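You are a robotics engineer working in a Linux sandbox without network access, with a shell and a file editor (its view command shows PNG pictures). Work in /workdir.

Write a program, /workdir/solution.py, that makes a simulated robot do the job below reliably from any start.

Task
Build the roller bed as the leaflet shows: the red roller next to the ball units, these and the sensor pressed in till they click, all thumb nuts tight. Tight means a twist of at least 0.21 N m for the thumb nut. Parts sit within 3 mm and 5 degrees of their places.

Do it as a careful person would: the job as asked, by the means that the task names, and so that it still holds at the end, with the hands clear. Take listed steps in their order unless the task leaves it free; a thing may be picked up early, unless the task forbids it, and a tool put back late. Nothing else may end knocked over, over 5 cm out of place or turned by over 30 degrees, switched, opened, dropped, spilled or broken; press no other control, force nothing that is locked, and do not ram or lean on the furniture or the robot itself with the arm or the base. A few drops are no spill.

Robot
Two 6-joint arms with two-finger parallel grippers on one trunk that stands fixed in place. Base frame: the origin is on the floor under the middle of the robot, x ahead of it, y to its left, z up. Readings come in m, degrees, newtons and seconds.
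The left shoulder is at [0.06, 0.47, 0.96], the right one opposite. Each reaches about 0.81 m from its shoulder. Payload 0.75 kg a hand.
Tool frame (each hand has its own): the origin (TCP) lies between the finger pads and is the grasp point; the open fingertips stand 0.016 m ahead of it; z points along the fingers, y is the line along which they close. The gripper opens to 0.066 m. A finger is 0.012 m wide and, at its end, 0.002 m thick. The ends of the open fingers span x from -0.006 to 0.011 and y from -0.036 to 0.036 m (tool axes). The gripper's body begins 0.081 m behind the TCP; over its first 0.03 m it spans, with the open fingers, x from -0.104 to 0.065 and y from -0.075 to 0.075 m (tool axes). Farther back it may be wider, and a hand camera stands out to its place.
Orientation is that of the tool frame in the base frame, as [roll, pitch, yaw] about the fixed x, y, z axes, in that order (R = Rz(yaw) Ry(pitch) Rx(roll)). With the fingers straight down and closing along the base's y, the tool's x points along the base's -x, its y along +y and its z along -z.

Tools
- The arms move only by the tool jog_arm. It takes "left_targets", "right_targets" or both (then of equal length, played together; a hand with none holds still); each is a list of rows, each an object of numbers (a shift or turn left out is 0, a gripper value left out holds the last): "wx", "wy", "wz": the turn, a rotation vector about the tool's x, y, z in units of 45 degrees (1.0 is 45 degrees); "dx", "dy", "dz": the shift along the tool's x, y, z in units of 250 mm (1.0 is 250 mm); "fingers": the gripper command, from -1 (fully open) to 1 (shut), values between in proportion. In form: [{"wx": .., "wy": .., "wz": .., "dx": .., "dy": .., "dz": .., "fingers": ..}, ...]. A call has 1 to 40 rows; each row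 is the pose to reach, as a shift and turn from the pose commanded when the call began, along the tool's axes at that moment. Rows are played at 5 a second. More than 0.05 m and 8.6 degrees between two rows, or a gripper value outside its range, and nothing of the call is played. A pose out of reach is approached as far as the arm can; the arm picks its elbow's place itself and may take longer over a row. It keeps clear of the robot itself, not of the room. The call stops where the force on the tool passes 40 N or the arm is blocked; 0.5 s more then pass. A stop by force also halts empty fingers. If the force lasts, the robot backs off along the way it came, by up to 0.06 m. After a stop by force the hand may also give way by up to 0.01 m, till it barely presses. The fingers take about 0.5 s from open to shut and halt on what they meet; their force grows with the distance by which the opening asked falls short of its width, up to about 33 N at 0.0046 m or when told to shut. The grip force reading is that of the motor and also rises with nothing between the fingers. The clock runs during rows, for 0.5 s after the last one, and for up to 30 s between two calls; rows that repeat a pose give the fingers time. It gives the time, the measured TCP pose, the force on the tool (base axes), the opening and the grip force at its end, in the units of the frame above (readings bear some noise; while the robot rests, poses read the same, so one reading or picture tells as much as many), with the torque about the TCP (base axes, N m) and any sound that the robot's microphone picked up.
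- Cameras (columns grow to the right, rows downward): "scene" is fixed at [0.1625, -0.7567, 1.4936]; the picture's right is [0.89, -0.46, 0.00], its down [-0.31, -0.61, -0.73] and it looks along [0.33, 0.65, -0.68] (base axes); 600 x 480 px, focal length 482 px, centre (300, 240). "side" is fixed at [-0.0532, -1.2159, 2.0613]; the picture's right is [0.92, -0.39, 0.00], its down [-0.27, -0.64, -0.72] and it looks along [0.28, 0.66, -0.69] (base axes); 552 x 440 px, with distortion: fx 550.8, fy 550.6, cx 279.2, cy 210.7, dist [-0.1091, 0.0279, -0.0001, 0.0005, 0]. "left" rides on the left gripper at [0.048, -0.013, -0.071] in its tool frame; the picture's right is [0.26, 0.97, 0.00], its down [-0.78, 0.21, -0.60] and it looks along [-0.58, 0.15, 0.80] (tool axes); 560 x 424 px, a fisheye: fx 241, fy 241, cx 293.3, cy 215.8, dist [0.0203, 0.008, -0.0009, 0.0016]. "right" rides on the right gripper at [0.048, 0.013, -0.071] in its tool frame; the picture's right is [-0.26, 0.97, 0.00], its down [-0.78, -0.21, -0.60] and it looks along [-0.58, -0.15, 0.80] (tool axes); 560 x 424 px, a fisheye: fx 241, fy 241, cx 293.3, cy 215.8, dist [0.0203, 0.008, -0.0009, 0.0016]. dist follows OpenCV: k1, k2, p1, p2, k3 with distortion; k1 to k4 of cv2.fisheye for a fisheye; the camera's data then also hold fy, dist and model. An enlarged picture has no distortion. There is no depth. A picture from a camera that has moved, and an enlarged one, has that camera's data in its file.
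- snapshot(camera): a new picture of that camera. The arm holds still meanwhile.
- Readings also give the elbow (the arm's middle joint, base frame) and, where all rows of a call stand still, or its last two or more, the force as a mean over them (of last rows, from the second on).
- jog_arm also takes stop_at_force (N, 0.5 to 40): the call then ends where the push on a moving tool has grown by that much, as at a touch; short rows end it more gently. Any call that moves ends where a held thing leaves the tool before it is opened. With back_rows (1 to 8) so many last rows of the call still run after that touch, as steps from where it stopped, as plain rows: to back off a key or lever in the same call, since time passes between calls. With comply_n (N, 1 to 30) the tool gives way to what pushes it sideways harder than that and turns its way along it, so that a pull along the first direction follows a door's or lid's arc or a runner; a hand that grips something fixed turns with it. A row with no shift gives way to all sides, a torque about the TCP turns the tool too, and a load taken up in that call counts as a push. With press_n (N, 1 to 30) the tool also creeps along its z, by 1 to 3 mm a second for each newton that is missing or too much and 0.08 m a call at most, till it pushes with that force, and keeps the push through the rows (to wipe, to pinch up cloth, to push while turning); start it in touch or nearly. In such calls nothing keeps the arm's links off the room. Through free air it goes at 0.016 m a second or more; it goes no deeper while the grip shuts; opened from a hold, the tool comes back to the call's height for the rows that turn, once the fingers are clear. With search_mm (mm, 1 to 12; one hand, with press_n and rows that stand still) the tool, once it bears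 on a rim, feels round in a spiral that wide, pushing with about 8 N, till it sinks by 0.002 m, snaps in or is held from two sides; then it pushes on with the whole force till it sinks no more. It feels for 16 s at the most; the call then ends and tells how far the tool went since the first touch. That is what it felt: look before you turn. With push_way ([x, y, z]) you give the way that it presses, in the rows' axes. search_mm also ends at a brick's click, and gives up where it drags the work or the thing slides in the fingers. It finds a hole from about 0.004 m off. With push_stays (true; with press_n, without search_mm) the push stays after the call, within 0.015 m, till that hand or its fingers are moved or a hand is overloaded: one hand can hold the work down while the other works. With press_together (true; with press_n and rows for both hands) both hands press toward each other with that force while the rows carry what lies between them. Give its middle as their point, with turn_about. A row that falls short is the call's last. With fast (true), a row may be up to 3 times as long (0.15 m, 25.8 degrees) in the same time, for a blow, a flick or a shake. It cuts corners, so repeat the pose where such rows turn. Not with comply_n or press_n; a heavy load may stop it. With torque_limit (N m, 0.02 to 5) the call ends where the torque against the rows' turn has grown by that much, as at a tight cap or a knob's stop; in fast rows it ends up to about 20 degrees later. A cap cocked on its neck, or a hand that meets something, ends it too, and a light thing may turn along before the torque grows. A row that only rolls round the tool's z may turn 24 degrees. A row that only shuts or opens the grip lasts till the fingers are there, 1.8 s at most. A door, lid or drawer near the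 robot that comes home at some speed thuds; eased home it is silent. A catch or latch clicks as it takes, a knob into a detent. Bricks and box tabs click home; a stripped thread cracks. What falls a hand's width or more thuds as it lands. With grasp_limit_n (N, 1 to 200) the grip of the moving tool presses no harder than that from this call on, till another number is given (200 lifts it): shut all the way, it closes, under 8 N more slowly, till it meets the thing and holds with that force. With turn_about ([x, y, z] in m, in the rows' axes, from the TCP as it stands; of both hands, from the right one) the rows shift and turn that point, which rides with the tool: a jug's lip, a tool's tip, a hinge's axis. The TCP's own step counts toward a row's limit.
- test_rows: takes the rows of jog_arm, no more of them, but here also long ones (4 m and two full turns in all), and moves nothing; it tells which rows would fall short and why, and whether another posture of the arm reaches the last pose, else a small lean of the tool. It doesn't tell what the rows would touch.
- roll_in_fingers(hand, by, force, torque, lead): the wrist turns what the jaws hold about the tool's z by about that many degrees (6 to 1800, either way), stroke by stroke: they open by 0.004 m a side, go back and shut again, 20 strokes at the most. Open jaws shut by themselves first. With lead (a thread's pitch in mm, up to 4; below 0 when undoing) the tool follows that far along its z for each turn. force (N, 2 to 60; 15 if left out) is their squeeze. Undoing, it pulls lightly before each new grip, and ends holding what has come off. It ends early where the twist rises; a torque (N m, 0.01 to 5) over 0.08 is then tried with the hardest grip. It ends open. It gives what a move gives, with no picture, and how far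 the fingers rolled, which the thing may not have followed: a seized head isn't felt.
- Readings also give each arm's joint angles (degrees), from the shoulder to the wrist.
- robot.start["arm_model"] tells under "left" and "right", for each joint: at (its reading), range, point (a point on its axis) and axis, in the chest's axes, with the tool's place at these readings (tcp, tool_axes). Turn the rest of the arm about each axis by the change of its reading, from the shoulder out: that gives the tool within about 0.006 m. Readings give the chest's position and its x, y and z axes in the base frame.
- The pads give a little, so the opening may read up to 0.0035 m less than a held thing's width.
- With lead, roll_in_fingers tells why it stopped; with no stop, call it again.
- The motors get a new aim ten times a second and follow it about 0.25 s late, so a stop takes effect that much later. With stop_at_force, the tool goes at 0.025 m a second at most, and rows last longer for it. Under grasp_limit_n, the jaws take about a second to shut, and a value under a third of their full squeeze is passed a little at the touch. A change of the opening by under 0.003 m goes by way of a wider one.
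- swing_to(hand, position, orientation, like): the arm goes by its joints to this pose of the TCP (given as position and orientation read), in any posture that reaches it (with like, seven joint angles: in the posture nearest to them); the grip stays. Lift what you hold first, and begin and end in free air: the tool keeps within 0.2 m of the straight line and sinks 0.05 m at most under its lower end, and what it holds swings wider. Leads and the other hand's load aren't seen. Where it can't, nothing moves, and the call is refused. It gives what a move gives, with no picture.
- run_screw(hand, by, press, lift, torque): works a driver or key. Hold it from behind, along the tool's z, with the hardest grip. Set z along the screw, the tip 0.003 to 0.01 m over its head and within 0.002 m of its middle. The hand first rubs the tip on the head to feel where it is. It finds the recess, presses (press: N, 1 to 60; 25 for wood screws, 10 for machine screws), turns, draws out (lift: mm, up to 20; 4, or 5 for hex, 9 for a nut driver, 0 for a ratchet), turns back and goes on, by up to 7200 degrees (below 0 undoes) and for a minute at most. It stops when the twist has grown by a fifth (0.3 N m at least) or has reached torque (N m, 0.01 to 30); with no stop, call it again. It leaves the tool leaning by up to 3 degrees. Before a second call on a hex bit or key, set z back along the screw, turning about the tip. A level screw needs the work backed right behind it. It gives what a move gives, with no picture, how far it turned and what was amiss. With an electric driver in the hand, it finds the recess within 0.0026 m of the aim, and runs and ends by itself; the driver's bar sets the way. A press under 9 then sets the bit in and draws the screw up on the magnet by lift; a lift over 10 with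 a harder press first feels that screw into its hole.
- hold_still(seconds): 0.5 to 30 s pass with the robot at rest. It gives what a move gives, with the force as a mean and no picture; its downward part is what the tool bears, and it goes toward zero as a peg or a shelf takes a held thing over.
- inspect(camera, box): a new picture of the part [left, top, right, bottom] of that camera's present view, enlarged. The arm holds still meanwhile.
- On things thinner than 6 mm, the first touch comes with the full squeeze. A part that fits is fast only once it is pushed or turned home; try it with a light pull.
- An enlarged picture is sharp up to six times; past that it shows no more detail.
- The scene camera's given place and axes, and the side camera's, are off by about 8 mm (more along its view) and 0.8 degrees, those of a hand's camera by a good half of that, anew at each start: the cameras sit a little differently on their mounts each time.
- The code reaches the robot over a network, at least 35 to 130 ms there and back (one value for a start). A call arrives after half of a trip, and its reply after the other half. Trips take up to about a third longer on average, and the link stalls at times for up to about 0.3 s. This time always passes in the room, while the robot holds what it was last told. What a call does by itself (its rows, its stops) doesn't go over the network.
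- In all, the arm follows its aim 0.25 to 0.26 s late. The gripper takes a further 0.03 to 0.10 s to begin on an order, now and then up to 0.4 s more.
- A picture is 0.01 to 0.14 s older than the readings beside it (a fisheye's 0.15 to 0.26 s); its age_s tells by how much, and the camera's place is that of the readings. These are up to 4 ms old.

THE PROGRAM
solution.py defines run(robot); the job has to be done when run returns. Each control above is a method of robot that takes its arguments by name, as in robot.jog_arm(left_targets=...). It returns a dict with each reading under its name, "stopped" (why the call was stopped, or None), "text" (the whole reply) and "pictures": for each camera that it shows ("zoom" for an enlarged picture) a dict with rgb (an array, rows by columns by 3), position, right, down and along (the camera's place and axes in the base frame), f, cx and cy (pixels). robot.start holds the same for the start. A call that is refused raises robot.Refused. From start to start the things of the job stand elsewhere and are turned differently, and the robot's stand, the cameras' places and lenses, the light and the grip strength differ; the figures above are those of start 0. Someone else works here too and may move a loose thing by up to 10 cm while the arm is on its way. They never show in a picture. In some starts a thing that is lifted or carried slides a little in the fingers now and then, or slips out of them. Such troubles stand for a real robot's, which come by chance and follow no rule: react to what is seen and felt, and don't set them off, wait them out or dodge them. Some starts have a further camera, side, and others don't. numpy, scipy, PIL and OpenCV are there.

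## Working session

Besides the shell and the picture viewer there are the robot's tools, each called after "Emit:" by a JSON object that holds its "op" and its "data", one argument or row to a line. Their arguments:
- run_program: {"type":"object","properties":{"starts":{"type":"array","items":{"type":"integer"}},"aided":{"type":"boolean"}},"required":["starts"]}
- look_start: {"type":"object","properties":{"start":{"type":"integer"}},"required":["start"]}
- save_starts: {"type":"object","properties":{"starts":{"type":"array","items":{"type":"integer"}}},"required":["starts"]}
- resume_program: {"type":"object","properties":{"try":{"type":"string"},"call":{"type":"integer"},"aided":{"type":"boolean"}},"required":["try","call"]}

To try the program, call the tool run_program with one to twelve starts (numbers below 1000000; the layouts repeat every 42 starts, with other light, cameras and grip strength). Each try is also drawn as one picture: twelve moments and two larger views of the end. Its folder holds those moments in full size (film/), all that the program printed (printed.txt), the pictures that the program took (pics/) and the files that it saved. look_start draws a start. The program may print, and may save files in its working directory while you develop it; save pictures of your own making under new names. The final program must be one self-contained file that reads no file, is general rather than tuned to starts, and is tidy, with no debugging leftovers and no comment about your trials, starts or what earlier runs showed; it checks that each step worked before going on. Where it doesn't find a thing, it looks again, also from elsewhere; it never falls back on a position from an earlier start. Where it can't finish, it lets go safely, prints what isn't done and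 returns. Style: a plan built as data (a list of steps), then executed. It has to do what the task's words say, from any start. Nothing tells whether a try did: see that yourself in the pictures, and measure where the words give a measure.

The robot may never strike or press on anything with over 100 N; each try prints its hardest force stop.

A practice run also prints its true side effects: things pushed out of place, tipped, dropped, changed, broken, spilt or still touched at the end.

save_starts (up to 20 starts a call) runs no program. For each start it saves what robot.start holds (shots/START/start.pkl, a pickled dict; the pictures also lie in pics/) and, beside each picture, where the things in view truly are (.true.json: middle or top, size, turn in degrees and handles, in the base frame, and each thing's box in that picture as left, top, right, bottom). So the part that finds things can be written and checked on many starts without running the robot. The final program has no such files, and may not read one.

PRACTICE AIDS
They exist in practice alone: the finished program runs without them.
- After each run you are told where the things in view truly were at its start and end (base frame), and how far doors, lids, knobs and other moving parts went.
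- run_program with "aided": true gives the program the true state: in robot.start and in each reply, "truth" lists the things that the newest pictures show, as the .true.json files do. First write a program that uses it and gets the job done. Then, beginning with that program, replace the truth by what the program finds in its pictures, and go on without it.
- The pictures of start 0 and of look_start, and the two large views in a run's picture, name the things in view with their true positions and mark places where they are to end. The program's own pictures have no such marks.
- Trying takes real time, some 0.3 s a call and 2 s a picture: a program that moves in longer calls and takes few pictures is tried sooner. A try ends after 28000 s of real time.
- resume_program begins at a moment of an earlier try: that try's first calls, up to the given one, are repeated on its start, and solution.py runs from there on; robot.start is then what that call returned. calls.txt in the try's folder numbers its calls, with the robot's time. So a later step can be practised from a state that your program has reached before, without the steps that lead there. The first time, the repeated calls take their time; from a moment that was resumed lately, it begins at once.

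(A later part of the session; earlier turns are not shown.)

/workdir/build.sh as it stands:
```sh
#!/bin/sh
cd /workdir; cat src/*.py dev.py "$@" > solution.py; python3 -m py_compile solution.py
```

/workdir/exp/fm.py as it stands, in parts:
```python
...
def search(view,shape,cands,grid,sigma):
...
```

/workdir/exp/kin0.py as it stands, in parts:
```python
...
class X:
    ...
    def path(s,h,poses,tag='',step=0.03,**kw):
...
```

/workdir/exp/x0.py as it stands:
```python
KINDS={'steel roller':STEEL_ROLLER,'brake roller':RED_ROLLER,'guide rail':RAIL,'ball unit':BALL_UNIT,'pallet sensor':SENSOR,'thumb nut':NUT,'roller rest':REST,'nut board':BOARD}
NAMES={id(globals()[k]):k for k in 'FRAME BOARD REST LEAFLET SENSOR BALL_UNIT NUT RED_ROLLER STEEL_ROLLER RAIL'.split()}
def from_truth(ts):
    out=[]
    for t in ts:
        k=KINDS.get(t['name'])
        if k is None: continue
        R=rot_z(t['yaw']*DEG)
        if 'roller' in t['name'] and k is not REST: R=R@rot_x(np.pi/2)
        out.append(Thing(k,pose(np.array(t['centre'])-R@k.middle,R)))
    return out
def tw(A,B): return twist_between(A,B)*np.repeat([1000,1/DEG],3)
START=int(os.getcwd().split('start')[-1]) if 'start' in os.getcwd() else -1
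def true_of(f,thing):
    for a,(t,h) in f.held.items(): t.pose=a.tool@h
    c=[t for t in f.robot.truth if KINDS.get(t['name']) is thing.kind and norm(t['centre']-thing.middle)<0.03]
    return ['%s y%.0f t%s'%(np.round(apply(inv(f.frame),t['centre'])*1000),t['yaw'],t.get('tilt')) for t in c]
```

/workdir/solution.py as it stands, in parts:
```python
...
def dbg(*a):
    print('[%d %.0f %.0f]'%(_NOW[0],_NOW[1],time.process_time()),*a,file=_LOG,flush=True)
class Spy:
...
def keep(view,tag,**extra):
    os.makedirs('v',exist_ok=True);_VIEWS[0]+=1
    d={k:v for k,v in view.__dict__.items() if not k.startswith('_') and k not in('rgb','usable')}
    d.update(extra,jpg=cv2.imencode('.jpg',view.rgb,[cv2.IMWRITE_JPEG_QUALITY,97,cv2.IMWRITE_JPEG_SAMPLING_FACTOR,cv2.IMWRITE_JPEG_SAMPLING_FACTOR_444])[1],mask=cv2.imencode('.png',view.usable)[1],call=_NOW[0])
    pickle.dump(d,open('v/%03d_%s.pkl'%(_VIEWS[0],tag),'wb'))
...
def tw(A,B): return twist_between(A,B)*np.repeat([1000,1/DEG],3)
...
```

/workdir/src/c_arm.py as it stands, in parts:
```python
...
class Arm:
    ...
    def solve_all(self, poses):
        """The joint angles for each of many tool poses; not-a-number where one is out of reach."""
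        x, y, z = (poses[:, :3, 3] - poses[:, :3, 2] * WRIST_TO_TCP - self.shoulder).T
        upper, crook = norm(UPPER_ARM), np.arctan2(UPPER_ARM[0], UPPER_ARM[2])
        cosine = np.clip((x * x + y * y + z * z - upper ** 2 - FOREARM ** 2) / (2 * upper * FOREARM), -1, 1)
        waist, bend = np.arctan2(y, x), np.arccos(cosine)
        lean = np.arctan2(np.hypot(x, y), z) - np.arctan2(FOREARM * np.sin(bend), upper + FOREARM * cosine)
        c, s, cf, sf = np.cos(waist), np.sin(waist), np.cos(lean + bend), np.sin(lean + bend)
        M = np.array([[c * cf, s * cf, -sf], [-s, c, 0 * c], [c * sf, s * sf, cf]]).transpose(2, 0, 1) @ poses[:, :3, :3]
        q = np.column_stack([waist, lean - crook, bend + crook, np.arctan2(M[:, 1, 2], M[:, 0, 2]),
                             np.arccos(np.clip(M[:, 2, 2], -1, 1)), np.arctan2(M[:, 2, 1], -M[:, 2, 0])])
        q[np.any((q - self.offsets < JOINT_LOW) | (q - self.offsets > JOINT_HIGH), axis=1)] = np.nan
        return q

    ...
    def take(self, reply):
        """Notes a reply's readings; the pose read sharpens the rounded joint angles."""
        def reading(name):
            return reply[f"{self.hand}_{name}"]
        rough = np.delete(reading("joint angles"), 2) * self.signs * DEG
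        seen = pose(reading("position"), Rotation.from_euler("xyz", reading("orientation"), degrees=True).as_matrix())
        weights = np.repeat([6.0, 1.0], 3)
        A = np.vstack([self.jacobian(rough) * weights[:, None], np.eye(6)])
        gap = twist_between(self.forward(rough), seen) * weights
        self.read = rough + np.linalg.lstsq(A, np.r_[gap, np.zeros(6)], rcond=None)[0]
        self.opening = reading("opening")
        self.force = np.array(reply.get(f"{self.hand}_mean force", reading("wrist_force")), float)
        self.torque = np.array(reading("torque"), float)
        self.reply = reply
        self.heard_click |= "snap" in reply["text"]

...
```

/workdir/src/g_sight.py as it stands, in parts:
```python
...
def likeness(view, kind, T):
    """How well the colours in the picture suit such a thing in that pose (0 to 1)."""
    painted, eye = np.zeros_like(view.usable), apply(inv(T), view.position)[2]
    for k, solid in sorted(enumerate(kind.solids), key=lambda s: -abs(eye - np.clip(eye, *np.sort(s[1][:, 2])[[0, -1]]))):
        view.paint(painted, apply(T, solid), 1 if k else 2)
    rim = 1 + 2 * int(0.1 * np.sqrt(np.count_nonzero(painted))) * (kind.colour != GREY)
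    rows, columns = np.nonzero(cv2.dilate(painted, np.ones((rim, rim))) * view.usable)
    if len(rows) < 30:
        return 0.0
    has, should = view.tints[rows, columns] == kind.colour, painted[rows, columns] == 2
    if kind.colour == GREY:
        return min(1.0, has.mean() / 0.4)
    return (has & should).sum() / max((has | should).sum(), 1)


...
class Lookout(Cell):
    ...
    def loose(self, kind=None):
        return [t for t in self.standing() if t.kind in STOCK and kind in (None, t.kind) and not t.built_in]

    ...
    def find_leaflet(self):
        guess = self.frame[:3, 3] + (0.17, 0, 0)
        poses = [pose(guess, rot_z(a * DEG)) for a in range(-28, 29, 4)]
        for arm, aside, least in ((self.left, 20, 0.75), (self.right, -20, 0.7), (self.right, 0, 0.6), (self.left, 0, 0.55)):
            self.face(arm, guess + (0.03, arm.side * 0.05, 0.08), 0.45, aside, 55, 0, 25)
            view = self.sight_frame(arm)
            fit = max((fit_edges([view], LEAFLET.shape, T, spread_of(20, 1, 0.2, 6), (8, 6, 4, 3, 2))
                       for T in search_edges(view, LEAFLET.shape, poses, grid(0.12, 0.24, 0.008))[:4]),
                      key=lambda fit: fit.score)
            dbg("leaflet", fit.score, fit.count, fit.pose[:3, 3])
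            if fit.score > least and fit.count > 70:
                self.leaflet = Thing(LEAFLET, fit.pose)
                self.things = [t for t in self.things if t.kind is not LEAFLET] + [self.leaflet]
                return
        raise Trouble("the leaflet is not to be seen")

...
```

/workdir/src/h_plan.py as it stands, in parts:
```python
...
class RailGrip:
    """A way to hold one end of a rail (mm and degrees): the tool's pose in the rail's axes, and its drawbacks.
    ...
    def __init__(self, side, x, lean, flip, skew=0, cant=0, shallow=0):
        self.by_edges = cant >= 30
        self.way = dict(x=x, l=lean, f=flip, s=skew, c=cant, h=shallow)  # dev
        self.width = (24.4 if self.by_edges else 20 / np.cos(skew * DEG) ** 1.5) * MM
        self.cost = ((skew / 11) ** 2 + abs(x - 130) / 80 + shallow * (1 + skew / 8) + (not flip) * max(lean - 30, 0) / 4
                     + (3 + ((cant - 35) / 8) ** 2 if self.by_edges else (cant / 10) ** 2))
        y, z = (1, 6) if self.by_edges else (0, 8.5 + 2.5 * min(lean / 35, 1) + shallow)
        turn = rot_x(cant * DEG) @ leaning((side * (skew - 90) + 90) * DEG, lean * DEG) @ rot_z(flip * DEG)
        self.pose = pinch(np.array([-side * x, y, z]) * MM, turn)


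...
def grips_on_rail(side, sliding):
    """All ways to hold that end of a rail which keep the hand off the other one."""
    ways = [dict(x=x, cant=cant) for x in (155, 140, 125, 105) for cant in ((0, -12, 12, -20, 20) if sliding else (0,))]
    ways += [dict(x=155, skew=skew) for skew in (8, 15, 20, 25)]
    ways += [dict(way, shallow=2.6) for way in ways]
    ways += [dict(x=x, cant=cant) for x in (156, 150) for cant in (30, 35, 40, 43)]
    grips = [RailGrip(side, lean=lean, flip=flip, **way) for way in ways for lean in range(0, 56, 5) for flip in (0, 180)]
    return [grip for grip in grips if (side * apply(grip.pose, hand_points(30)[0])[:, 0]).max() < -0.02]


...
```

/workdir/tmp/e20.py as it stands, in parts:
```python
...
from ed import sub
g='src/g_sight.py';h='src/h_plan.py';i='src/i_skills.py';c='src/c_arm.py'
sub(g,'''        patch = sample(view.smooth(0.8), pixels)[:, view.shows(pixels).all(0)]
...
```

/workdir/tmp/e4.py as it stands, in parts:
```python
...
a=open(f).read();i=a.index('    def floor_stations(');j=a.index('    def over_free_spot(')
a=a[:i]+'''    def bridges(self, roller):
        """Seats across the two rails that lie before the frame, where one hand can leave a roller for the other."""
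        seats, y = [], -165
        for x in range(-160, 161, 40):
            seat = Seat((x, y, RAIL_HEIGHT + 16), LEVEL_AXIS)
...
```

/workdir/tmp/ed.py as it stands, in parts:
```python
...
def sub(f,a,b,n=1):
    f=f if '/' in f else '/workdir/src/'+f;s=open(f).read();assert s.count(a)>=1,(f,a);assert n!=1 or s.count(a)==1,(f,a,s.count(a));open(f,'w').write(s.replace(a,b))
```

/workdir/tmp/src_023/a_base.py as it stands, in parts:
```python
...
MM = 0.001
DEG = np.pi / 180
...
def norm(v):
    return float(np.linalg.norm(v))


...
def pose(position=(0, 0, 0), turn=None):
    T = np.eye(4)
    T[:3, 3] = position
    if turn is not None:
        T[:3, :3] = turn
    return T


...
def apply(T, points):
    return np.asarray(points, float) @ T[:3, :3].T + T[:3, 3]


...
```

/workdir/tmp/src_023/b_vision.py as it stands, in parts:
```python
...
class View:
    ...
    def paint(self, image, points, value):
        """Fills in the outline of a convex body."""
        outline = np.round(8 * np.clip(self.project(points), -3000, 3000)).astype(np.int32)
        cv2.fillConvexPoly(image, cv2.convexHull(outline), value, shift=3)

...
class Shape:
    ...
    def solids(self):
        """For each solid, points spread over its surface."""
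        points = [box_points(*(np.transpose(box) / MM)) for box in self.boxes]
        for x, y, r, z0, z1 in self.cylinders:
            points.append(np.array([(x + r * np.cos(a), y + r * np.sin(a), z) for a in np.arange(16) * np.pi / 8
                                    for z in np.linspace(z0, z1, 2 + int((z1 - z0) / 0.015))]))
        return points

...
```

```bash
cd /workdir && sed -n 1,270p src/i_skills.py
```

```text
# ---------------------------------------------------------------- handling

RING = [(0, 0)] + [(r * np.cos(a), r * np.sin(a)) for r in (1.0, 2.0) for a in np.arange(7) * 2.69 + r]


def pushing(newtons):
    return np.array([0, 0, -newtons, 0, 0, 0.0])


def working_point(arm, thing):
    """The point of a thing, in its own axes, that this arm has to bring to its place."""
    return np.array([-arm.side * STUD_X * MM * (thing.kind is RAIL), 0, 0])


def jaws_level(in_hand):
    """The tool's pose in the axes of a round thing, spun so that the jaws close along the thing's y."""
    grip = inv(in_hand)
    return pose(turn=rot_z(np.pi / 2 - heading(grip[:, 1]))) @ grip


class Handler(Planner):
    """Picks things up, carries them, threads them in and lets them go."""

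    def holds(self, arm):
        kind = self.held[arm][0].kind
        return -4.5 * MM < arm.opening - kind.width < (6.5 if kind is RAIL else 2.5) * MM

    def hold(self, arm, thing, T):
        thing.pose, self.held[arm] = T, (thing, inv(arm.tool) @ T)
        arm.tip, arm.load = apply(self.held[arm][1], working_point(arm, thing)), thing.kind.weight

    def unhand(self, arm):
        if arm in self.held:
            thing, in_hand = self.held.pop(arm)
            thing.pose = arm.tool @ in_hand
        arm.tip, arm.load = PAD, 0.0

    def close_view(self, arm, thing, reach):
        at = apply(thing.pose, 0.9 * working_point(arm, thing) + thing.kind.middle)
        return arm.look(at, reach + (0.04 if thing.kind is RAIL else thing.kind.radius + 0.006))

    def close_look(self, arm, thing, reach, spread=None):
        """Fits a thing in an enlarged picture of what is near the hand."""
        view = self.close_view(arm, thing, reach)
        fit = self.refit(thing, view, reach, spread)
        dbg("close", arm.hand, thing.kind.name, "%.2f n %d" % (fit.score, fit.count), tw(thing.pose, fit.pose))
        keep(view, "close", items=[(NAMES[id(thing.kind)], fit.pose), ("FRAME", self.frame)])
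        return fit

    def look_in_hand(self, arm, proof=0.12):
        """Notes how the thing now sits in the fingers. It is taken to have slid if that fits better by proof."""
        thing, in_hand = self.held[arm]
        kind, pads, jaws = thing.kind, apply(arm.tool, PAD), arm.tool[:3, 1]
        if not self.holds(arm):
            raise Trouble(f"the {kind.name} has left the fingers")
        believed = thing.pose = arm.tool @ in_hand
        spread = firm = spread_of(2, 2, 5, 12) * ((1, 1, 1, 0.6, 0.1, 0.25) if kind is RAIL else 1)
        if kind in SMALL:
            firm = spread_of(2, 2, 1, 12 if kind is NUT and abs(believed[2, 2]) > 0.9 else 1)
        view = self.close_view(arm, thing, 0.008)
        fit = self.refit(thing, view, 3 * MM, firm)
        dbg("in hand", arm.hand, kind.name, "%.2f n %d" % (fit.score, fit.count), tw(believed, fit.pose))
        if fit.score < 0.85 - proof:
            turns = range(-60, 61, 10) if kind in SMALL else range(-15, 16, 5)
            poses = [shifted(turned_about(believed, pads, rot(jaws * a * DEG)), z * MM * UP)
                     for a in turns for z in (-10, -5, 0, 5)]
            slid = match(view, kind, poses, 0.012, spread, (), 6,
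                         lambda fit: float(Thing(kind, fit.pose).distance([pads])[0] < 4 * MM))
            dbg("wider", "%.2f" % slid.score, tw(believed, slid.pose), "TAKEN" * bool(slid.score > fit.score + proof))
            if slid.score > fit.score + proof:
                fit = slid
        keep(view, "hand", items=[(NAMES[id(kind)], fit.pose), ("FRAME", self.frame)])
        if fit.score < 0.3:
            raise Trouble(f"the {kind.name} is not to be made out in the fingers")
        self.hold(arm, thing, fit.pose)

    def grasp(self, thing, grips):
        """Shuts the fingers on a thing. grips: for each arm, the tool's pose and the opening."""
        kind, goals, seen = thing.kind, {}, {}
        for arm, (T, opening) in grips.items():
            self.travel(arm, backed(T, 0.035), opening, alone=len(grips) == 1)
        self.astray = thing
        for arm, (T, _) in grips.items():
            fit = self.close_look(arm, thing, 0.012)
            seen[arm] = squared(kind, fit.pose)
            core = apply(inv(thing.pose) @ T, PAD) * (1 if kind is RAIL else UP)
            shift = apply(seen[arm], core) - apply(thing.pose, core)
            if fit.score < (0.22 if kind is STEEL_ROLLER else 0.35) or norm(shift) > 0.012:
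                raise self.missed(thing, "is not under the hand")
            turn = rot_between(thing.axis, Thing(kind, seen[arm]).axis)
            goals[arm] = shifted(turned_about(T, apply(T, PAD), turn), shift)
        for height, across, upward in ((0.018, 1.2 * MM, 4 * MM), (0, 0.9 * MM, 1.0 * MM)):
            stage = {arm: backed(T, height) for arm, T in goals.items()}
            glide(stage, 0.03)
            settle(stage, across, upward, 4)
        dbg("at grip", *[arm.miss(T) / MM for arm, T in goals.items()])
        if any(norm(arm.miss(T)) > 5 * MM for arm, T in goals.items()):
            raise Trouble(f"the fingers do not get round the {kind.name}")
        set_fingers(grips, 0.0, 4)
        for arm, T in seen.items():
            jaws = arm.tool[:3, 1]
            self.hold(arm, thing, T if kind is RAIL else shifted(T, jaws * (jaws @ (arm.tool - T)[:3, 3])))
        dbg("shut", [arm.opening / MM for arm in grips])
        if not all(self.holds(arm) for arm in grips):
            raise self.missed(thing, "is not between the fingers")

    def pick(self, thing, grips):
        self.grasp(thing, grips)
        self.lift(grips, 0.012, 0.02)
        self.lift(grips, 0.028)
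        for arm in grips:
            self.look_in_hand(arm)

    def lift(self, arms, height, speed=0.06):
        glide({arm: within_reach(arm, shifted(arm.tool, height * UP)) for arm in arms}, speed, rest=1)

    def let_go(self, openings):
        for arm in openings:
            self.unhand(arm)
        move({arm: [(arm.aim(arm.q), None)] + [(arm.aim(arm.q), opening)] * 4 for arm, opening in openings.items()})
        glide({arm: within_reach(arm, backed(arm.tool, 0.035)) for arm in openings}, 0.03, rest=1)

    def aimed(self, arm, T, goal):
        """The tool pose near T that gives the held thing the goal's place and axis."""
        thing, in_hand = self.held[arm]
        axis = (T @ in_hand)[:3, 2]
        turn = rotvec(rot_between(axis, goal[:3, 2] * np.sign(axis @ goal[:3, 2])))
        T = nudged(T, np.r_[0, 0, 0, goal[:3, 0] * (turn @ goal[:3, 0]) if thing.kind is RAIL else turn])
        return shifted(T, apply(goal, working_point(arm, thing)) - apply(T, arm.tip))

    def thread_in(self, thing, tools, seat):
        """Lowers a held thing onto its seat. Where it catches, it is lifted, seen anew and tried a little aside."""
        def above(height, aside=0, arms=tools):
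            return {arm: shifted(self.aimed(arm, tools[arm], self.frame @ seat.pose), height * UP + aside)
                    for arm in arms}

        def caught(height):
            return [arm for arm, T in above(height).items() if arm.miss(T)[2] < 0]

        for ledge in seat.ledges:
            passed = 5.5 * MM if thing.kind in ROLLERS else ledge - 3.2 * MM
            for k, (x, y) in enumerate(RING[:8] if thing.kind in PEGS else RING):
                stuck = caught(passed)
                if not stuck:
                    break
                aside = self.frame[:3, :3] @ (x, y, 0) * MM * (1 if ledge == seat.ledges[0] else 0.6)
                if ledge == seat.ledges[0]:
                    glide(above(ledge + 4 * MM, 0, stuck), 0.04)
                    for arm in stuck:
                        self.sight_frame(arm)
                        self.look_in_hand(arm, 0.12 if k < 2 else 0.05)
                hover = above(ledge + 2.5 * MM, aside, stuck)
                glide(hover, 0.02)
                settle(hover, 0.45 * MM, 1.5 * MM, 13 if ledge == seat.ledges[0] else 2)
                dbg("hover", *[arm.miss(T) / MM for arm, T in hover.items()], true_of(self, thing))
                if any(norm(arm.miss(T)[:2]) > 5 * MM for arm, T in hover.items()):
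                    raise Trouble(f"the {thing.kind.name} is held up")
                if k and thing.kind not in ROLLERS:
                    rub(above(ledge - 1.5 * MM, aside, stuck), pushing(3), k)
                    dbg("rubbed", *[arm.miss(T) / MM for arm, T in above(0).items()], *[arm.force for arm in tools])
                for push in (0, 3):
                    glide(above(max(passed - 5 * MM, 0), aside), 0.012, push=pushing(push))
                    dbg("lowered" if not push else "pushed", *[arm.miss(T) / MM for arm, T in above(0).items()], *[arm.force for arm in tools])
                    if not caught(passed) or thing.kind in ROLLERS and caught(0.011):
                        break
            if caught(passed):
                raise Trouble(f"the {thing.kind.name} does not go in")
        glide(above(-0.5 * MM), 0.025, push=pushing(1))
        dbg("down", *[arm.miss(T) / MM for arm, T in above(0).items()], *[arm.force for arm in tools])

    def press(self, arm, T, forces):
        """Pushes harder and harder toward a pose till a click is heard."""
        for force in forces:
            if not arm.heard_click:
                play({arm: arm.along([arm.joints_for(T)], push=pushing(force), rest=3)[:-1]})
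                dbg("press", force, arm.miss(T) / MM, arm.force)

    def place(self, arm, seat):
        """Takes the held round thing to a seat and leaves it there."""
        thing, in_hand = self.held[arm]
        goal = self.frame @ seat.pose
        nearly = shifted(goal, (3.5 if seat.ledges and thing.kind in ROLLERS else 1.5) * MM * UP)
        cost, T, opening = self.best_of(arm, spun(thing.kind, nearly, jaws_level(in_hand), True), thing)
        if cost == np.inf:
            raise Trouble(f"the {thing.kind.name} sits badly in the fingers")
        self.travel(arm, within_reach(arm, shifted(T, (max(seat.ledges, default=0) + 0.02) * UP)))
        arm.heard_click = False
        if seat.ledges:
            self.thread_in(thing, {arm: T}, seat)
        else:
            self.look_in_hand(arm)
            glide({arm: self.aimed(arm, T, shifted(goal, -3 * MM * UP))}, 0.02)
            dbg("set down", arm.miss(self.aimed(arm, T, self.frame @ seat.pose)) / MM, arm.force)
        if seat.ledges and thing.kind in PEGS:
            self.press(arm, self.aimed(arm, T, self.frame @ seat.pose), (6, 11, 16, 21))
            if arm.heard_click:
                self.build_in(thing, seat)
            else:
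                self.look_in_hand(arm, 0.05)
                if thing.pose[2, 2] < np.cos(8 * DEG) or norm((thing.pose - nearly)[:3, 3]) > 6 * MM:
                    raise Trouble(f"the {thing.kind.name} has missed its hole")
        self.let_go({arm: opening})

    def build_in(self, thing, seat):
        thing.pose, thing.built_in, seat.holder, self.astray = self.frame @ seat.pose, True, thing, None

    def bring(self, thing, goals):
        """Takes a round thing to one of these seats, setting it down and gripping it anew where it has to."""
        for legs in range(6):
            arm, T, opening, seat = self.next_leg(thing, goals, legs)
            self.pick(thing, {arm: (T, opening)})
            self.place(arm, seat)
            if seat in goals:
                return
            self.study(thing)
        raise Trouble(f"the {thing.kind.name} cannot be turned the right way")

    def put_down(self):
        """Lays down what is held, just as it is held: on a free part of the bench, a rail just beside the wall."""
        arms = list(self.held)
        arm, thing = arms[0], self.held[arms[0]][0]
        _, y, z = apply(inv(self.frame) @ arm.tool, arm.tip) / MM
        with contextlib.suppress(Trouble):
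            if thing.kind is not RAIL:
                self.lift(arms, 0.02)
                self.travel(arm, self.over_free_spot(arm))
            elif z > STUD_TOP and 50 < abs(y) < 110:
                aside = self.frame[:3, 1] * (np.sign(y) * (35 if abs(y) < 85 else 120) - y) * MM
                glide({arm: within_reach(arm, shifted(arm.tool, aside)) for arm in arms}, 0.03)
        goals = {}
        for arm in arms:
            skin = apply(arm.tool @ self.held[arm][1], thing.kind.skin)
            near = skin[np.linalg.norm(skin - arm.tool[:3, 3], axis=1) < 0.09]
            points = np.vstack([near, apply(arm.tool, hand_points(round(arm.opening / MM))[0])])
            drop = next(d for d in np.arange(0, 1, MM) if self.gaps(points - d * UP).min() < MM)
            goals[arm] = within_reach(arm, shifted(arm.tool, -drop * UP))
        glide(goals, 0.03)

    def free_hands(self):
        """After a mishap: lays down what is still held, opens the fingers and draws the hands up."""
        for arm in list(self.held):
            if not self.holds(arm):
                self.unhand(arm)
        if self.held:
            with contextlib.suppress(Trouble):
                self.put_down()
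        low = [arm for arm in self.arms if arm in self.held or arm.tool[2, 3] < BENCH + 0.12]
        if low:
            self.let_go({arm: min(arm.opening + 0.009, FULL_OPENING) for arm in low})


# ---------------------------------------------------------------- building

AWKWARD_RAIL = 14                                             # from this cost on, an easier way is sought
THREAD_PITCH = 1.0 * MM
SNUG_TORQUE, FIRM_TORQUE, TIGHT_TORQUE = 0.15, 0.33, 0.25     # N m; the last is enough where the grip slips sooner
SLOW_STROKE = 67.5                                            # degrees; the jaws pass a flat between two lobes


class Fitter(Handler):
    """The skills that the leaflet's steps call for."""

    def sits(self, thing, seat, slack=3 * MM):
        """Looks, from more sides if need be, whether a thing is on its seat."""
        kind = thing.kind
        for aside in (0, 45, -45):
            middle = apply(self.frame @ seat.pose, kind.middle)
            arm = self.arm_at_hand(middle)
```

```bash
cd /workdir && sed -n 271,520p src/i_skills.py
```

```text
            self.face(arm, middle, 0.17 + 1.1 * kind.radius, aside, 35, 0, 20)
            self.sight_frame(arm)
            view, goal = arm.look(middle, kind.radius + 0.02), self.frame @ seat.pose
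            spread = spread_of(2, 2, 2, 20 if kind is NUT else 2)
            fit = match(view, kind, [goal, thing.pose], 1.5 * MM, spread, self.screens(thing))
            askew = np.arccos(min(1, abs(Thing(kind, fit.pose).axis @ Thing(kind, goal).axis)))
            dbg("seated?", kind.name, "%.2f" % fit.score, (inv(self.frame) @ fit.pose - seat.pose)[:3, 3] / MM, "%.1f" % (askew / DEG))
            keep(view, "seated", items=[(NAMES[id(kind)], fit.pose)])
            if fit.score > 0.4 and norm((fit.pose - goal)[:3, 3]) < slack and askew < min(5 * DEG, 4 * MM / kind.radius):
                return True
        return False

    def confirm(self, thing, seat):
        if not self.sits(thing, seat):
            raise Trouble(f"the {thing.kind.name} does not sit right")
        self.build_in(thing, seat)

    def begun(self, kind, seat):
        """The small part that stands on a seat without being fast yet, if there is one."""
        goal = self.frame @ seat.pose
        return next((t for t in self.loose(kind) if norm((t.pose - goal)[:2, 3]) < 6 * MM and t.pose[2, 2] > 0.97), None)

    def on_bed(self, thing):
        own = apply(inv(self.frame) @ thing.pose, thing.kind.skin) / MM
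        return bool(thing.kind.width) and np.any((np.abs(own[:, 0]) < 160) & (np.abs(own[:, 1]) < 78))

    def choose(self, kind, seat):
        """Picks the part for a seat, takes whatever else lies loose on the frame off it, and studies the part."""
        if not self.loose(kind):
            self.survey(self.frame[:3, 3])
        if not self.loose(kind):
            raise Trouble(f"no {kind.name} is to be found")
        goal = (self.frame @ seat.pose)[:3, 3]
        thing = min(self.loose(kind), key=lambda t: t.tries - (99 if kind is RAIL else 3) * self.on_bed(t)
                    + (t.middle[0] if kind is RAIL else norm(t.middle - goal)))
        thing.tries += 1
        for other in self.loose():
            if other is not thing and other.kind is not RAIL and self.on_bed(other):
                self.study(other)
                if self.on_bed(other):
                    self.bring(other, self.stations(other))
        self.study(thing)
        return thing

    def fit_peg(self, kind, seat):
        peg = self.begun(kind, seat)
        if peg is None or peg.tries % 3 == 2 or not self.sits(peg, seat, 6 * MM):
            peg = self.choose(kind, seat)
            self.bring(peg, [seat])
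            if not peg.built_in and not self.sits(peg, seat, 6 * MM):
                raise Trouble(f"the {kind.name} is not in its hole")
        if not peg.built_in:
            peg.tries += 1
            self.press_from_above(peg, seat)

    def press_from_above(self, peg, seat):
        """Presses a peg home with the fingertips on its top."""
        self.astray, opening = peg, 6 * MM
        top, arm = apply(self.frame @ seat.pose, peg.kind.high * UP), self.right
        turns = [leaning(azimuth * DEG, lean * DEG) for azimuth in range(0, 360, 10) for lean in range(0, 31, 5)]
        poses = np.array([pinch(top - turn[:, 2] * 2.5 * MM, turn) for turn in turns])
        T = poses[np.argmin(self.effort(arm, poses) + [9 * (self.hand_room(P, opening) < -3 * MM) for P in poses])]
        self.travel(arm, shifted(T, 0.04 * UP), opening)
        glide({arm: shifted(T, 8 * MM * UP)}, 0.03)
        settle({arm: shifted(T, 8 * MM * UP)})
        arm.heard_click = False
        glide({arm: T}, 0.012)
        self.press(arm, T, (6, 12, 18, 24))
        if arm.heard_click:
            self.build_in(peg, seat)
        self.let_go({arm: opening})
        if not peg.built_in:
            raise Trouble(f"the {peg.kind.name} does not click")

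    def fit_roller(self, kind, seat):
        roller = self.choose(kind, seat)
        self.bring(roller, [seat])
        self.confirm(roller, seat)

    def fit_rail(self, kind, seat):
        rail = self.choose(kind, seat)
        for _ in range(4):
            cost, stop = self.next_stop(rail, seat)
            if cost < AWKWARD_RAIL and stop is seat:
                break
            if self.on_bed(rail) or not self.slide_clear(rail, self.frame @ stop.pose, cost):
                if stop is seat:
                    break
                self.carry_rail(rail, stop)
            self.study(rail)
        self.carry_rail(rail, seat)
        self.confirm(rail, seat)

    def next_stop(self, rail, seat):
        """The cost of a rail's next leg and where it ends: on the seat, or across the rollers for a new grip."""
        def leg(start, stop):
            return self.rail_grips(rail, [start, self.frame @ stop.pose])[0]

        start = self.lengthwise(rail)
        first, to_go = {seat: leg(start, seat)}, {seat: 0.0}
        if first[seat] >= AWKWARD_RAIL:
            for stop in (Seat((0, y, AXLE_HEIGHT + 16)) for y in (48, 20, -10, -40)):
                to_go[stop] = 4 + min(leg(self.frame @ stop.pose, then) + to_go[then] for then in to_go)
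                first[stop] = leg(start, stop)
        stop = min(first, key=lambda stop: first[stop] + to_go[stop])
        dbg("stopovers", np.array(list(first.values())), np.array(list(to_go.values())), stop.pose[1, 3])
        return first[stop], stop

    def lengthwise(self, rail):
        """The rail's pose, told so that its x runs along the frame's."""
        if rail.axis @ self.frame[:3, 0] < 0:
            rail.pose = rail.pose @ pose(turn=rot_z(np.pi))
        return rail.pose

    def carry_rail(self, rail, seat):
        """Takes a rail to a seat with both hands. One that is on its studs already is not lifted off them."""
        def tools(T):
            return {arm: T @ grip for arm, (grip, _) in grips.items()}

        start, goal = self.lengthwise(rail), self.frame @ seat.pose
        cost, grips = self.rail_grips(rail, [start, goal])
        if cost == np.inf:
            raise Trouble("there is no room to grip the rail")
        holes = [working_point(arm, rail) for arm in self.arms]
        hands = {arm: (start @ grip, opening) for arm, (grip, opening) in grips.items()}
        if np.abs(apply(start, holes) - apply(goal, holes))[:, :2].max() < 4 * MM:
            self.grasp(rail, hands)
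        else:
            self.pick(rail, hands)
            height = max(self.on_frame(0, 0, STUD_TOP + 14)[2], rail.pose[2, 3])
            for T in (start, goal):
                glide(tools(pose(np.r_[T[:2, 3], height], rot_z(heading(T[:, 0])))), 0.07)
        if seat.ledges:
            self.thread_in(rail, tools(goal), seat)
        else:
            glide({arm: shifted(self.aimed(arm, T, goal), -2 * MM * UP) for arm, T in tools(goal).items()}, 0.02)
        self.let_go({arm: opening + 4 * MM for arm, (_, opening) in grips.items()})

    def slide_clear(self, rail, seated, cost_now):
        """Slides a rail with one hand to where two can grip it better. Tells whether there was such a place."""
        along, across = (inv(self.frame) @ rail.pose)[:2, 3]
        places = []
        for y, x in itertools.product((0.135, 0.15, 0.18, 0.21), (0, along, -0.05, 0.05)):
            goal = self.frame @ pose((x, np.sign(across) * y, 0))
            way = twist_between(rail.pose, goal)
            swept = np.vstack([apply(nudged(rail.pose, way * k), RAIL.skin) for k in (0.4, 0.7, 1)])
            if self.gaps(swept + 5 * MM * UP, [rail]).min() > 2 * MM:
                poses = [goal @ pose((0, off * MM, 0)) for off in (-5, 5)] + [seated]
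                cost = self.rail_grips(rail, poses)[0] * 2 / 3 + 8 * norm(way[:3])
                places += [(cost, goal)] * bool(cost < cost_now - 4)
        for _, goal in sorted(places, key=lambda place: place[0])[:4]:
            grips = {arm: self.rail_grip(arm, rail, [rail.pose, goal], sliding=True) for arm in self.arms}
            arm, (cost, grip, opening) = min(grips.items(), key=lambda item: item[1][0])
            if cost < np.inf:
                dbg("slide", (inv(self.frame) @ rail.pose)[:2, 3] / MM, (inv(self.frame) @ goal)[:2, 3] / MM)
                self.grasp(rail, {arm: (rail.pose @ grip, opening)})
                glide({arm: goal @ grip}, 0.03)
                self.let_go({arm: opening})
                return True
        return False

    def fit_nut(self, kind, seat):
        nut = self.begun(kind, seat)
        if nut is None:
            nut = self.choose(kind, seat)
            self.bring(nut, [Seat(seat.pose[:3, 3] / MM + THREAD * UP, None, [STUD_TOP - NUT_SEAT - THREAD])])
        self.tighten(nut, seat)
        self.confirm(nut, seat)

    def tighten(self, nut, seat):
        """Runs a nut down its stud in long strokes, then in slow ones till the torque is there."""
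        def tool(spin, sunk=0.0):
            return pose(nut.pose[:3, 3] - sunk * UP, rot_z(spin * DEG)) @ grip

        def spin_now():
            middle = (first + last) / 2
            return middle + wrap(heading((arm.tool @ inv(grip))[:, 0]) / DEG - middle, 360)

        def arc(end, pace, pitch=0.0):
            spins = np.linspace(spin_now(), end, 2 + int(abs(end - spin_now()) / pace))
            return [arm.joints_for(tool(spin, (spins[0] - spin) / 360 * pitch)) for spin in spins[1:]]

        def look():
            fit = self.close_look(arm, nut, 3 * MM, spread_of(2, 3, 2, 20))
            if fit.score < 0.4 or norm((fit.pose - self.frame @ seat.pose)[:2, 3]) > 5 * MM:
                self.astray = nut
                raise Trouble("the nut is not on its stud")
            nut.pose = pose(fit.pose[:3, 3], rot_z(heading(fit.pose[:, 0])))
            return heading(fit.pose[:, 0]) / DEG

        self.astray, opening = None, NUT.width + 12 * MM
        arm, grip, last, first = self.strokes(nut, self.frame @ seat.pose)
        nut.pose = pose(np.r_[(self.frame @ seat.pose)[:2, 3], nut.pose[2, 3]])
        self.travel(arm, backed(tool(last), 0.03), opening)
        look()
        glide({arm: tool(last)}, 0.03)
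        phase, turned, slow, stops, slips = look(), 0.0, 0, 0, 0
        for _ in range(200):
            start = min(last + SLOW_STROKE, first) if slow else first
            move({arm: arm.along(arc(start, 15), opening, rest=2)}, fast=True)
            settle({arm: tool(start)}, 1.0 * MM, 1.5 * MM, 4 if slow else 2)
            set_fingers([arm], 0.0)
            high = (nut.pose - self.frame @ seat.pose)[2, 3] > 4.5 * MM
            path = arm.along(arc(last, 2.5 if slow else 8, THREAD_PITCH), 0.0, pushing(3 * high), rest=2)
            limit = SNUG_TORQUE if not slow else TIGHT_TORQUE if slips > 2 else FIRM_TORQUE
            reason = play({arm: path[:-1]}, torque_limit=limit) or ""
            stopped = "torque" in reason or "twist" in reason
            turn = start - spin_now()
            dbg("stroke %.0f of %.0f" % (turn, start - last), limit, stopped, arm.miss(tool(spin_now())) / MM, arm.force, arm.torque, "%.1f" % (arm.opening / MM), arm.reply[arm.hand + "_grasp_force"])
            set_fingers([arm], opening)
            arm.anchor()
            before, phase = phase, look()
            slipped = abs(wrap(before - turn - phase, 360 / LOBES)) > 10
            dbg("nut", "%.1f" % wrap(before - turn - phase, 45), (inv(self.frame) @ nut.pose - seat.pose)[:3, 3] / MM, true_of(self, nut))
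            stops = stops + 1 if slow and stopped else stops * slipped
            slips += bool(slow and slipped and not stopped)
            slow, turned = 4 if stopped or slipped else max(slow - 1, 0), turned + turn
            if stops == 2:
                return self.let_go({arm: opening})
            if turned > 360 * (THREAD + 5) or slips > 10:
                break
        raise Trouble("the nut does not come tight")

    def recover(self, places):
        """After a mishap: frees the hands, seeks what went astray and makes sure of the rollers."""
        self.free_hands()
        thing, self.astray = self.astray, None
        if thing in self.loose():
            self.seek(thing)
        if thing and thing.kind not in SMALL and not any(t.kind is RAIL and t.built_in for t in self.things):
            for kind, seat in places:
                if kind in ROLLERS:
                    self.check_slot(kind, seat)

    def check_slot(self, kind, seat):
        """Notes whether a roller has been knocked out of its slots, or has fallen into them."""
        if seat.holder and not self.sits(seat.holder, seat):
            seat.holder.built_in, seat.holder = False, None
        elif not seat.holder:
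            for roller in self.loose(kind):
                if norm((roller.pose - self.frame @ seat.pose)[:3, 3]) < 0.012 and self.sits(roller, seat):
                    self.build_in(roller, seat)
```

```bash
cd /workdir && cat exp/x1.py; cat py; ./build.sh exp/x0.py && (timeout 570 ./py mock.py 1 6 10 14 26 28 2>&1 | cut -c1-220 | tail -40)
```

```text
_confirm=Fitter.confirm
Fitter.tighten=lambda s,nut,seat:None
Fitter.confirm=lambda s,t,seat: s.build_in(t,seat) if t.kind is NUT else _confirm(s,t,seat)
#!/bin/sh
PYTHONPATH=/workdir:$PYTHONPATH exec python3 "$@"
The roller bed is built.
1 ok time 989 calls 395 pics 174
The roller bed is built.
6 ok time 967 calls 387 pics 171
The roller bed is built.
10 ok time 1058 calls 426 pics 189
The roller bed is built.
14 ok time 1071 calls 425 pics 187
put on the far guide rail: there is no room to grip the rail
The roller bed is built.
26 ok time 929 calls 365 pics 161
The roller bed is built.
28 ok time 1035 calls 408 pics 179
```

```bash
cd /workdir; cat ml; N=400 ./ml 26 'rail|STEP|TROUBLE|stopovers|slide' | cut -c1-200 | tail -45
```

```text
#!/bin/sh
grep -E "${2:-leg|TROUBLE|rail grip|stopovers|strokes|slide}" /workdir/tmp/mock_start$1/log.txt | sed -E 's/^\[[0-9 ]*\] //; s/ +/ /g' | cut -c1-110 | awk '!s[$0]++' | head -${N:-40}
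STEP find the frame
STEP find the leaflet
STEP find the parts
STEP press in the sensor
STEP press in the far ball unit
STEP press in the near ball unit
STEP lay in the red roller
STEP lay in steel roller 1
STEP lay in steel roller 2
STEP lay in steel roller 3
STEP lay in steel roller 4
STEP put on the far guide rail
study guide rail 0.80 0.80 0.80 [0. 0. 0.] [-0. -0. 1.]
rail grip left False inf
rail grip right {'x': 105, 'l': 0, 'f': 180, 's': 0, 'c': 0, 'h': 2.6} 37.2
rail grip right {'x': 105, 'l': 0, 'f': 180, 's': 0, 'c': 0, 'h': 2.6} 37.0
rail grip right {'x': 105, 'l': 0, 'f': 180, 's': 0, 'c': 0, 'h': 2.6} 37.1
stopovers [inf inf inf inf inf] [0. 7.2 6.54 6.47 6.79] 0.07200000000000001
TROUBLE there is no room to grip the rail
rail grip left {'x': 155, 'l': 0, 'f': 0, 's': 0, 'c': 0, 'h': 2.6} 4.4
rail grip right {'x': 140, 'l': 0, 'f': 0, 's': 0, 'c': 0, 'h': 2.6} 3.9
stopovers [8.28] [0.] 0.07200000000000001
close left guide rail 0.80 n 600 [0. 0. 0. 0. 0. 0.]
close right guide rail 0.80 n 600 [0. 0. 0. 0. 0. 0.]
in hand left guide rail 0.80 n 600 [0. 0. 0. 0. 0. 0.]
in hand right guide rail 0.80 n 600 [0. 0. 0. 0. 0. 0.]
seated? guide rail 0.80 [0. 0. 0.] 0.0
STEP put on the near guide rail
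rail grip right {'x': 105, 'l': 0, 'f': 180, 's': 0, 'c': 0, 'h': 2.6} 37.4
rail grip right {'x': 105, 'l': 0, 'f': 180, 's': 0, 'c': 0, 'h': 2.6} 37.6
stopovers [inf inf inf inf inf] [ 0. 12.96 6.5 6.43 6.75] -0.07200000000000001
rail grip left {'x': 155, 'l': 30, 'f': 0, 's': 0, 'c': -12, 'h': 0} 6.0
rail grip right {'x': 140, 'l': 0, 'f': 0, 's': 0, 'c': -12, 'h': 0} 5.2
slide [ 274.74 -185.05] [ 50. -135.]
rail grip left {'x': 155, 'l': 0, 'f': 0, 's': 0, 'c': 0, 'h': 0} 1.7
rail grip right {'x': 140, 'l': 0, 'f': 0, 's': 0, 'c': 0, 'h': 0} 1.8
stopovers [3.53] [0.] -0.07200000000000001
STEP tighten the far left thumb nut
STEP tighten the far right thumb nut
STEP tighten the near left thumb nut
STEP tighten the near right thumb nut
```

```bash
cd /workdir && cat > strip.py <<'EOF'
import glob,re,sys,ast
src=''.join(open(f).read() for f in sorted(glob.glob('src/*.py')))
out=[]
for l in src.split('\n'):
    s=l.strip()
    if s.startswith(('dbg(','keep(')) or s.endswith('# dev') or s in('robot = Spy(robot)','robot.fitter = fitter') or ': dbg(' in s: continue
    out.append(l)
txt='\n'.join(out)
ast.parse(txt)
for w in ('dbg','Spy','true_of','NAMES','tw(','pickle','traceback'):
    assert not re.search(r'\b'+re.escape(w),txt),w
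open(sys.argv[1] if len(sys.argv)>1 else 'solution.py','w').write(txt)
print(len(out),'lines; long:',[(i+1,len(l)) for i,l in enumerate(out) if len(l)>120])
EOF
python3 strip.py tmp/clean.py; python3 -m pyflakes tmp/clean.py 2>&1 | head; python3 -m pycodestyle --version; python3 -m pylint --version 2>&1 | head -1
cat > tmp/unused.py <<'EOF'
import ast,sys,collections,re
src=open(sys.argv[1]).read();t=ast.parse(src)
words=collections.Counter(re.findall(r'[A-Za-z_]\w*',re.sub(r'""".*?"""','',src,flags=re.S)))
for n in ast.walk(t):
    if isinstance(n,(ast.FunctionDef,ast.ClassDef)) and words[n.name]<2: print('def',n.name)
    if isinstance(n,ast.FunctionDef):
        st={x.id for x in ast.walk(n) if isinstance(x,ast.Name) and isinstance(x.ctx,ast.Store)}|{a.arg for a in n.args.args}
        ld={x.id for x in ast.walk(n) if isinstance(x,ast.Name) and isinstance(x.ctx,ast.Load)}
        for v in st-ld-{'_','self'}: print('var',n.name,v)
for n in t.body:
    if isinstance(n,ast.Assign):
        for x in ast.walk(n.targets[0]):
            if isinstance(x,ast.Name) and words[x.id]<2: print('const',x.id)
sa={x.attr for x in ast.walk(t) if isinstance(x,ast.Attribute) and isinstance(x.ctx,ast.Store)}
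la={x.attr for x in ast.walk(t) if isinstance(x,ast.Attribute) and isinstance(x.ctx,ast.Load)}
print('attrs',sa-la)
EOF
python3 tmp/unused.py tmp/clean.py
```

```text
2429 lines; long: [(517, 121), (1326, 122), (1442, 125), (1694, 121), (1708, 122), (2139, 121), (2151, 121)]
python3.13: No module named pyflakes
python3.13: No module named pylint
def run
attrs {'torque', 'force'}
python3.13: No module named pycodestyle
```

```bash
cd /workdir && cp -r src tmp/src_027 && cat tmp/ed.py && cat > tmp/e1.py <<'EOF'
import sys; sys.path.insert(0,'tmp')
from ed import sub
sub('c_arm.py','''reading("wrist_force")), float)
''','''reading("wrist_force")), float)  # dev
''')
sub('c_arm.py','''np.array(reading("torque"), float)
''','''np.array(reading("torque"), float)  # dev
''')
sub('c_arm.py','''        M = np.array([[c * cf, s * cf, -sf], [-s, c, 0 * c], [c * sf, s * sf, cf]]).transpose(2, 0, 1) @ poses[:, :3, :3]
''','''        to_forearm = np.array([[c * cf, s * cf, -sf], [-s, c, 0 * c], [c * sf, s * sf, cf]]).transpose(2, 0, 1)
        M = to_forearm @ poses[:, :3, :3]
''')
sub('g_sight.py','''    for k, solid in sorted(enumerate(kind.solids), key=lambda s: -abs(eye - np.clip(eye, *np.sort(s[1][:, 2])[[0, -1]]))):
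        view.paint(painted, apply(T, solid), 1 if k else 2)
''','''    depths = [abs(eye - np.clip(eye, solid[:, 2].min(), solid[:, 2].max())) for solid in kind.solids]
    for k in np.argsort(np.negative(depths), kind="stable"):
        view.paint(painted, apply(T, kind.solids[k]), 1 if k else 2)
''')
sub('g_sight.py','''        for arm, aside, least in ((self.left, 20, 0.75), (self.right, -20, 0.7), (self.right, 0, 0.6), (self.left, 0, 0.55)):
''','''        for arm, aside, least in ((self.left, 20, 0.75), (self.right, -20, 0.7),
                                  (self.right, 0, 0.6), (self.left, 0, 0.55)):
''')
sub('h_plan.py','''    ways = [dict(x=x, cant=cant) for x in (155, 140, 125, 105) for cant in ((0, -12, 12, -20, 20) if sliding else (0,))]
''','''    cants = (0, -12, 12, -20, 20) if sliding else (0,)
    ways = [dict(x=x, cant=cant) for x in (155, 140, 125, 105) for cant in cants]
''')
sub('h_plan.py','''    grips = [RailGrip(side, lean=lean, flip=flip, **way) for way in ways for lean in range(0, 56, 5) for flip in (0, 180)]
''','''    grips = [RailGrip(side, lean=lean, flip=flip, **way)
             for way in ways for lean in range(0, 56, 5) for flip in (0, 180)]
''')
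sub('h_plan.py','''        self.cost = ((skew / 11) ** 2 + abs(x - 130) / 80 + shallow * (1 + skew / 8) + (not flip) * max(lean - 30, 0) / 4
                     + (3''','''        self.cost = ((skew / 11) ** 2 + abs(x - 130) / 80 + shallow * (1 + skew / 8)
                     + (not flip) * max(lean - 30, 0) / 4
                     + (3''')
sub('i_skills.py','''            if fit.score > 0.4 and norm((fit.pose - goal)[:3, 3]) < slack and askew < min(5 * DEG, 4 * MM / kind.radius):
''','''            in_place = norm((fit.pose - goal)[:3, 3]) < slack and askew < min(5 * DEG, 4 * MM / kind.radius)
            if fit.score > 0.4 and in_place:
''')
sub('i_skills.py','''        return next((t for t in self.loose(kind) if norm((t.pose - goal)[:2, 3]) < 6 * MM and t.pose[2, 2] > 0.97), None)
''','''        upright = [thing for thing in self.loose(kind) if thing.pose[2, 2] > 0.97]
        return next((thing for thing in upright if norm((thing.pose - goal)[:2, 3]) < 6 * MM), None)
''')
EOF
python3 tmp/e1.py; python3 strip.py tmp/clean.py; python3 tmp/unused.py tmp/clean.py; ./build.sh exp/x0.py; timeout 500 ./py mock.py 17 19 22 27 2>&1 | cut -c1-200 | tail
```

```text
import re
def sub(f,a,b,n=1):
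    f=f if '/' in f else '/workdir/src/'+f;s=open(f).read();assert s.count(a)>=1,(f,a);assert n!=1 or s.count(a)==1,(f,a,s.count(a));open(f,'w').write(s.replace(a,b))
2435 lines; long: []
def run
attrs set()
The roller bed is built.
17 ok time 1079 calls 412 pics 182
The roller bed is built.
19 ok time 1028 calls 401 pics 178
The roller bed is built.
22 ok time 1016 calls 400 pics 176
The roller bed is built.
27 ok time 1066 calls 429 pics 187
```

```bash
cd /workdir && ls runs | tail -22; for d in runs/023_* runs/025_*; do echo == $d; cat $d/printed.txt | cut -c1-150 | head -8; done
```

```text
020_start268
020_start270
021_start222
021_start263
021_start266
021_start267
022_start266
023_start20
023_start21
023_start22
023_start23
023_start24
023_start25
023_start26
023_start27
023_start28
023_start29
025_start111
025_start63
025_start69
026_start69
027_start69
== runs/023_start20
lay in steel roller 2: the steel roller has left the fingers
tighten the near left thumb nut: stopped in row 9 (right hand): the force on the tool passed its limit at 40 N (the readings are from after the stop);
The roller bed is built.
== runs/023_start21
put on the near guide rail: the right arm did not get to where it was sent
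put on the near guide rail: the fingers do not get round the guide rail
put on the near guide rail: the right arm did not get to where it was sent
put on the near guide rail: the right arm did not get to where it was sent
put on the near guide rail: the right arm did not get to where it was sent
put on the near guide rail: the fingers do not get round the guide rail
put on the near guide rail: the right arm did not get to where it was sent
put on the near guide rail: the right arm did not get to where it was sent
== runs/023_start22
press in the near ball unit: stopped in row 8 (right hand): the held thing left the tool; the commanded pose is now the measured one
lay in steel roller 4: stopped in row 12 (left hand): the held thing left the tool; the commanded pose is now the measured one
The roller bed is built.
== runs/023_start23
tighten the far left thumb nut: the left hand finds no free way
The roller bed is built.
== runs/023_start24
The roller bed is built.
== runs/023_start25
tighten the far right thumb nut: the thumb nut is not under the hand
The roller bed is built.
== runs/023_start26
lay in the red roller: there is no room to grip the red roller
lay in the red roller: there is no room to grip the red roller
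lay in the red roller: there is no room to grip the red roller
lay in the red roller: there is no room to grip the red roller
put on the far guide rail: there is no room to grip the rail
The roller bed is built.
== runs/023_start27
press in the near ball unit: the ball unit has left the fingers
press in the near ball unit: the ball unit does not go in
lay in steel roller 3: there is no room to grip the steel roller
lay in steel roller 3: there is no room to grip the steel roller
lay in steel roller 3: there is no room to grip the steel roller
lay in steel roller 3: there is no room to grip the steel roller
lay in steel roller 3: there is no room to grip the steel roller
lay in steel roller 3: there is no room to grip the steel roller
== runs/023_start28
The roller bed is built.
== runs/023_start29
tighten the far right thumb nut: the thumb nut is not under the hand
The roller bed is built.
== runs/025_start111
press in the far ball unit: the ball unit has missed its hole
put on the far guide rail: stopped in row 2 (left hand): the held thing left the tool; the commanded pose is now the measured one
put on the far guide rail: the guide rail is not between the fingers
put on the far guide rail: stopped in row 6 (left hand): the held thing left the tool; the commanded pose is now the measured one
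put on the far guide rail: there is no room to grip the rail
put on the far guide rail: there is no room to grip the rail
put on the far guide rail: there is no room to grip the rail
put on the far guide rail: there is no room to grip the rail
== runs/025_start63
press in the near ball unit: the ball unit is held up
tighten the near left thumb nut: the thumb nut is not under the hand
The roller bed is built.
== runs/025_start69
lay in steel roller 4: the steel roller has left the fingers
lay in steel roller 4: the steel roller is not where it was
put on the far guide rail: stopped in row 4 (left hand): the held thing left the tool; the commanded pose is now the measured one
put on the far guide rail: the guide rail is not under the hand
put on the far guide rail: there is no room to grip the rail
put on the far guide rail: there is no room to grip the rail
put on the far guide rail: there is no room to grip the rail
put on the far guide rail: the guide rail is not under the hand
```

```bash
cd /workdir && ./build.sh exp/x0.py && tail -3 solution.py | cut -c1-100
```

```text
    for a,(t,h) in f.held.items(): t.pose=a.tool@h
    c=[t for t in f.robot.truth if KINDS.get(t['name']) is thing.kind and norm(t['centre']-thing.mid
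    return ['%s y%.0f t%s'%(np.round(apply(inv(f.frame),t['centre'])*1000),t['yaw'],t.get('tilt')) f
```

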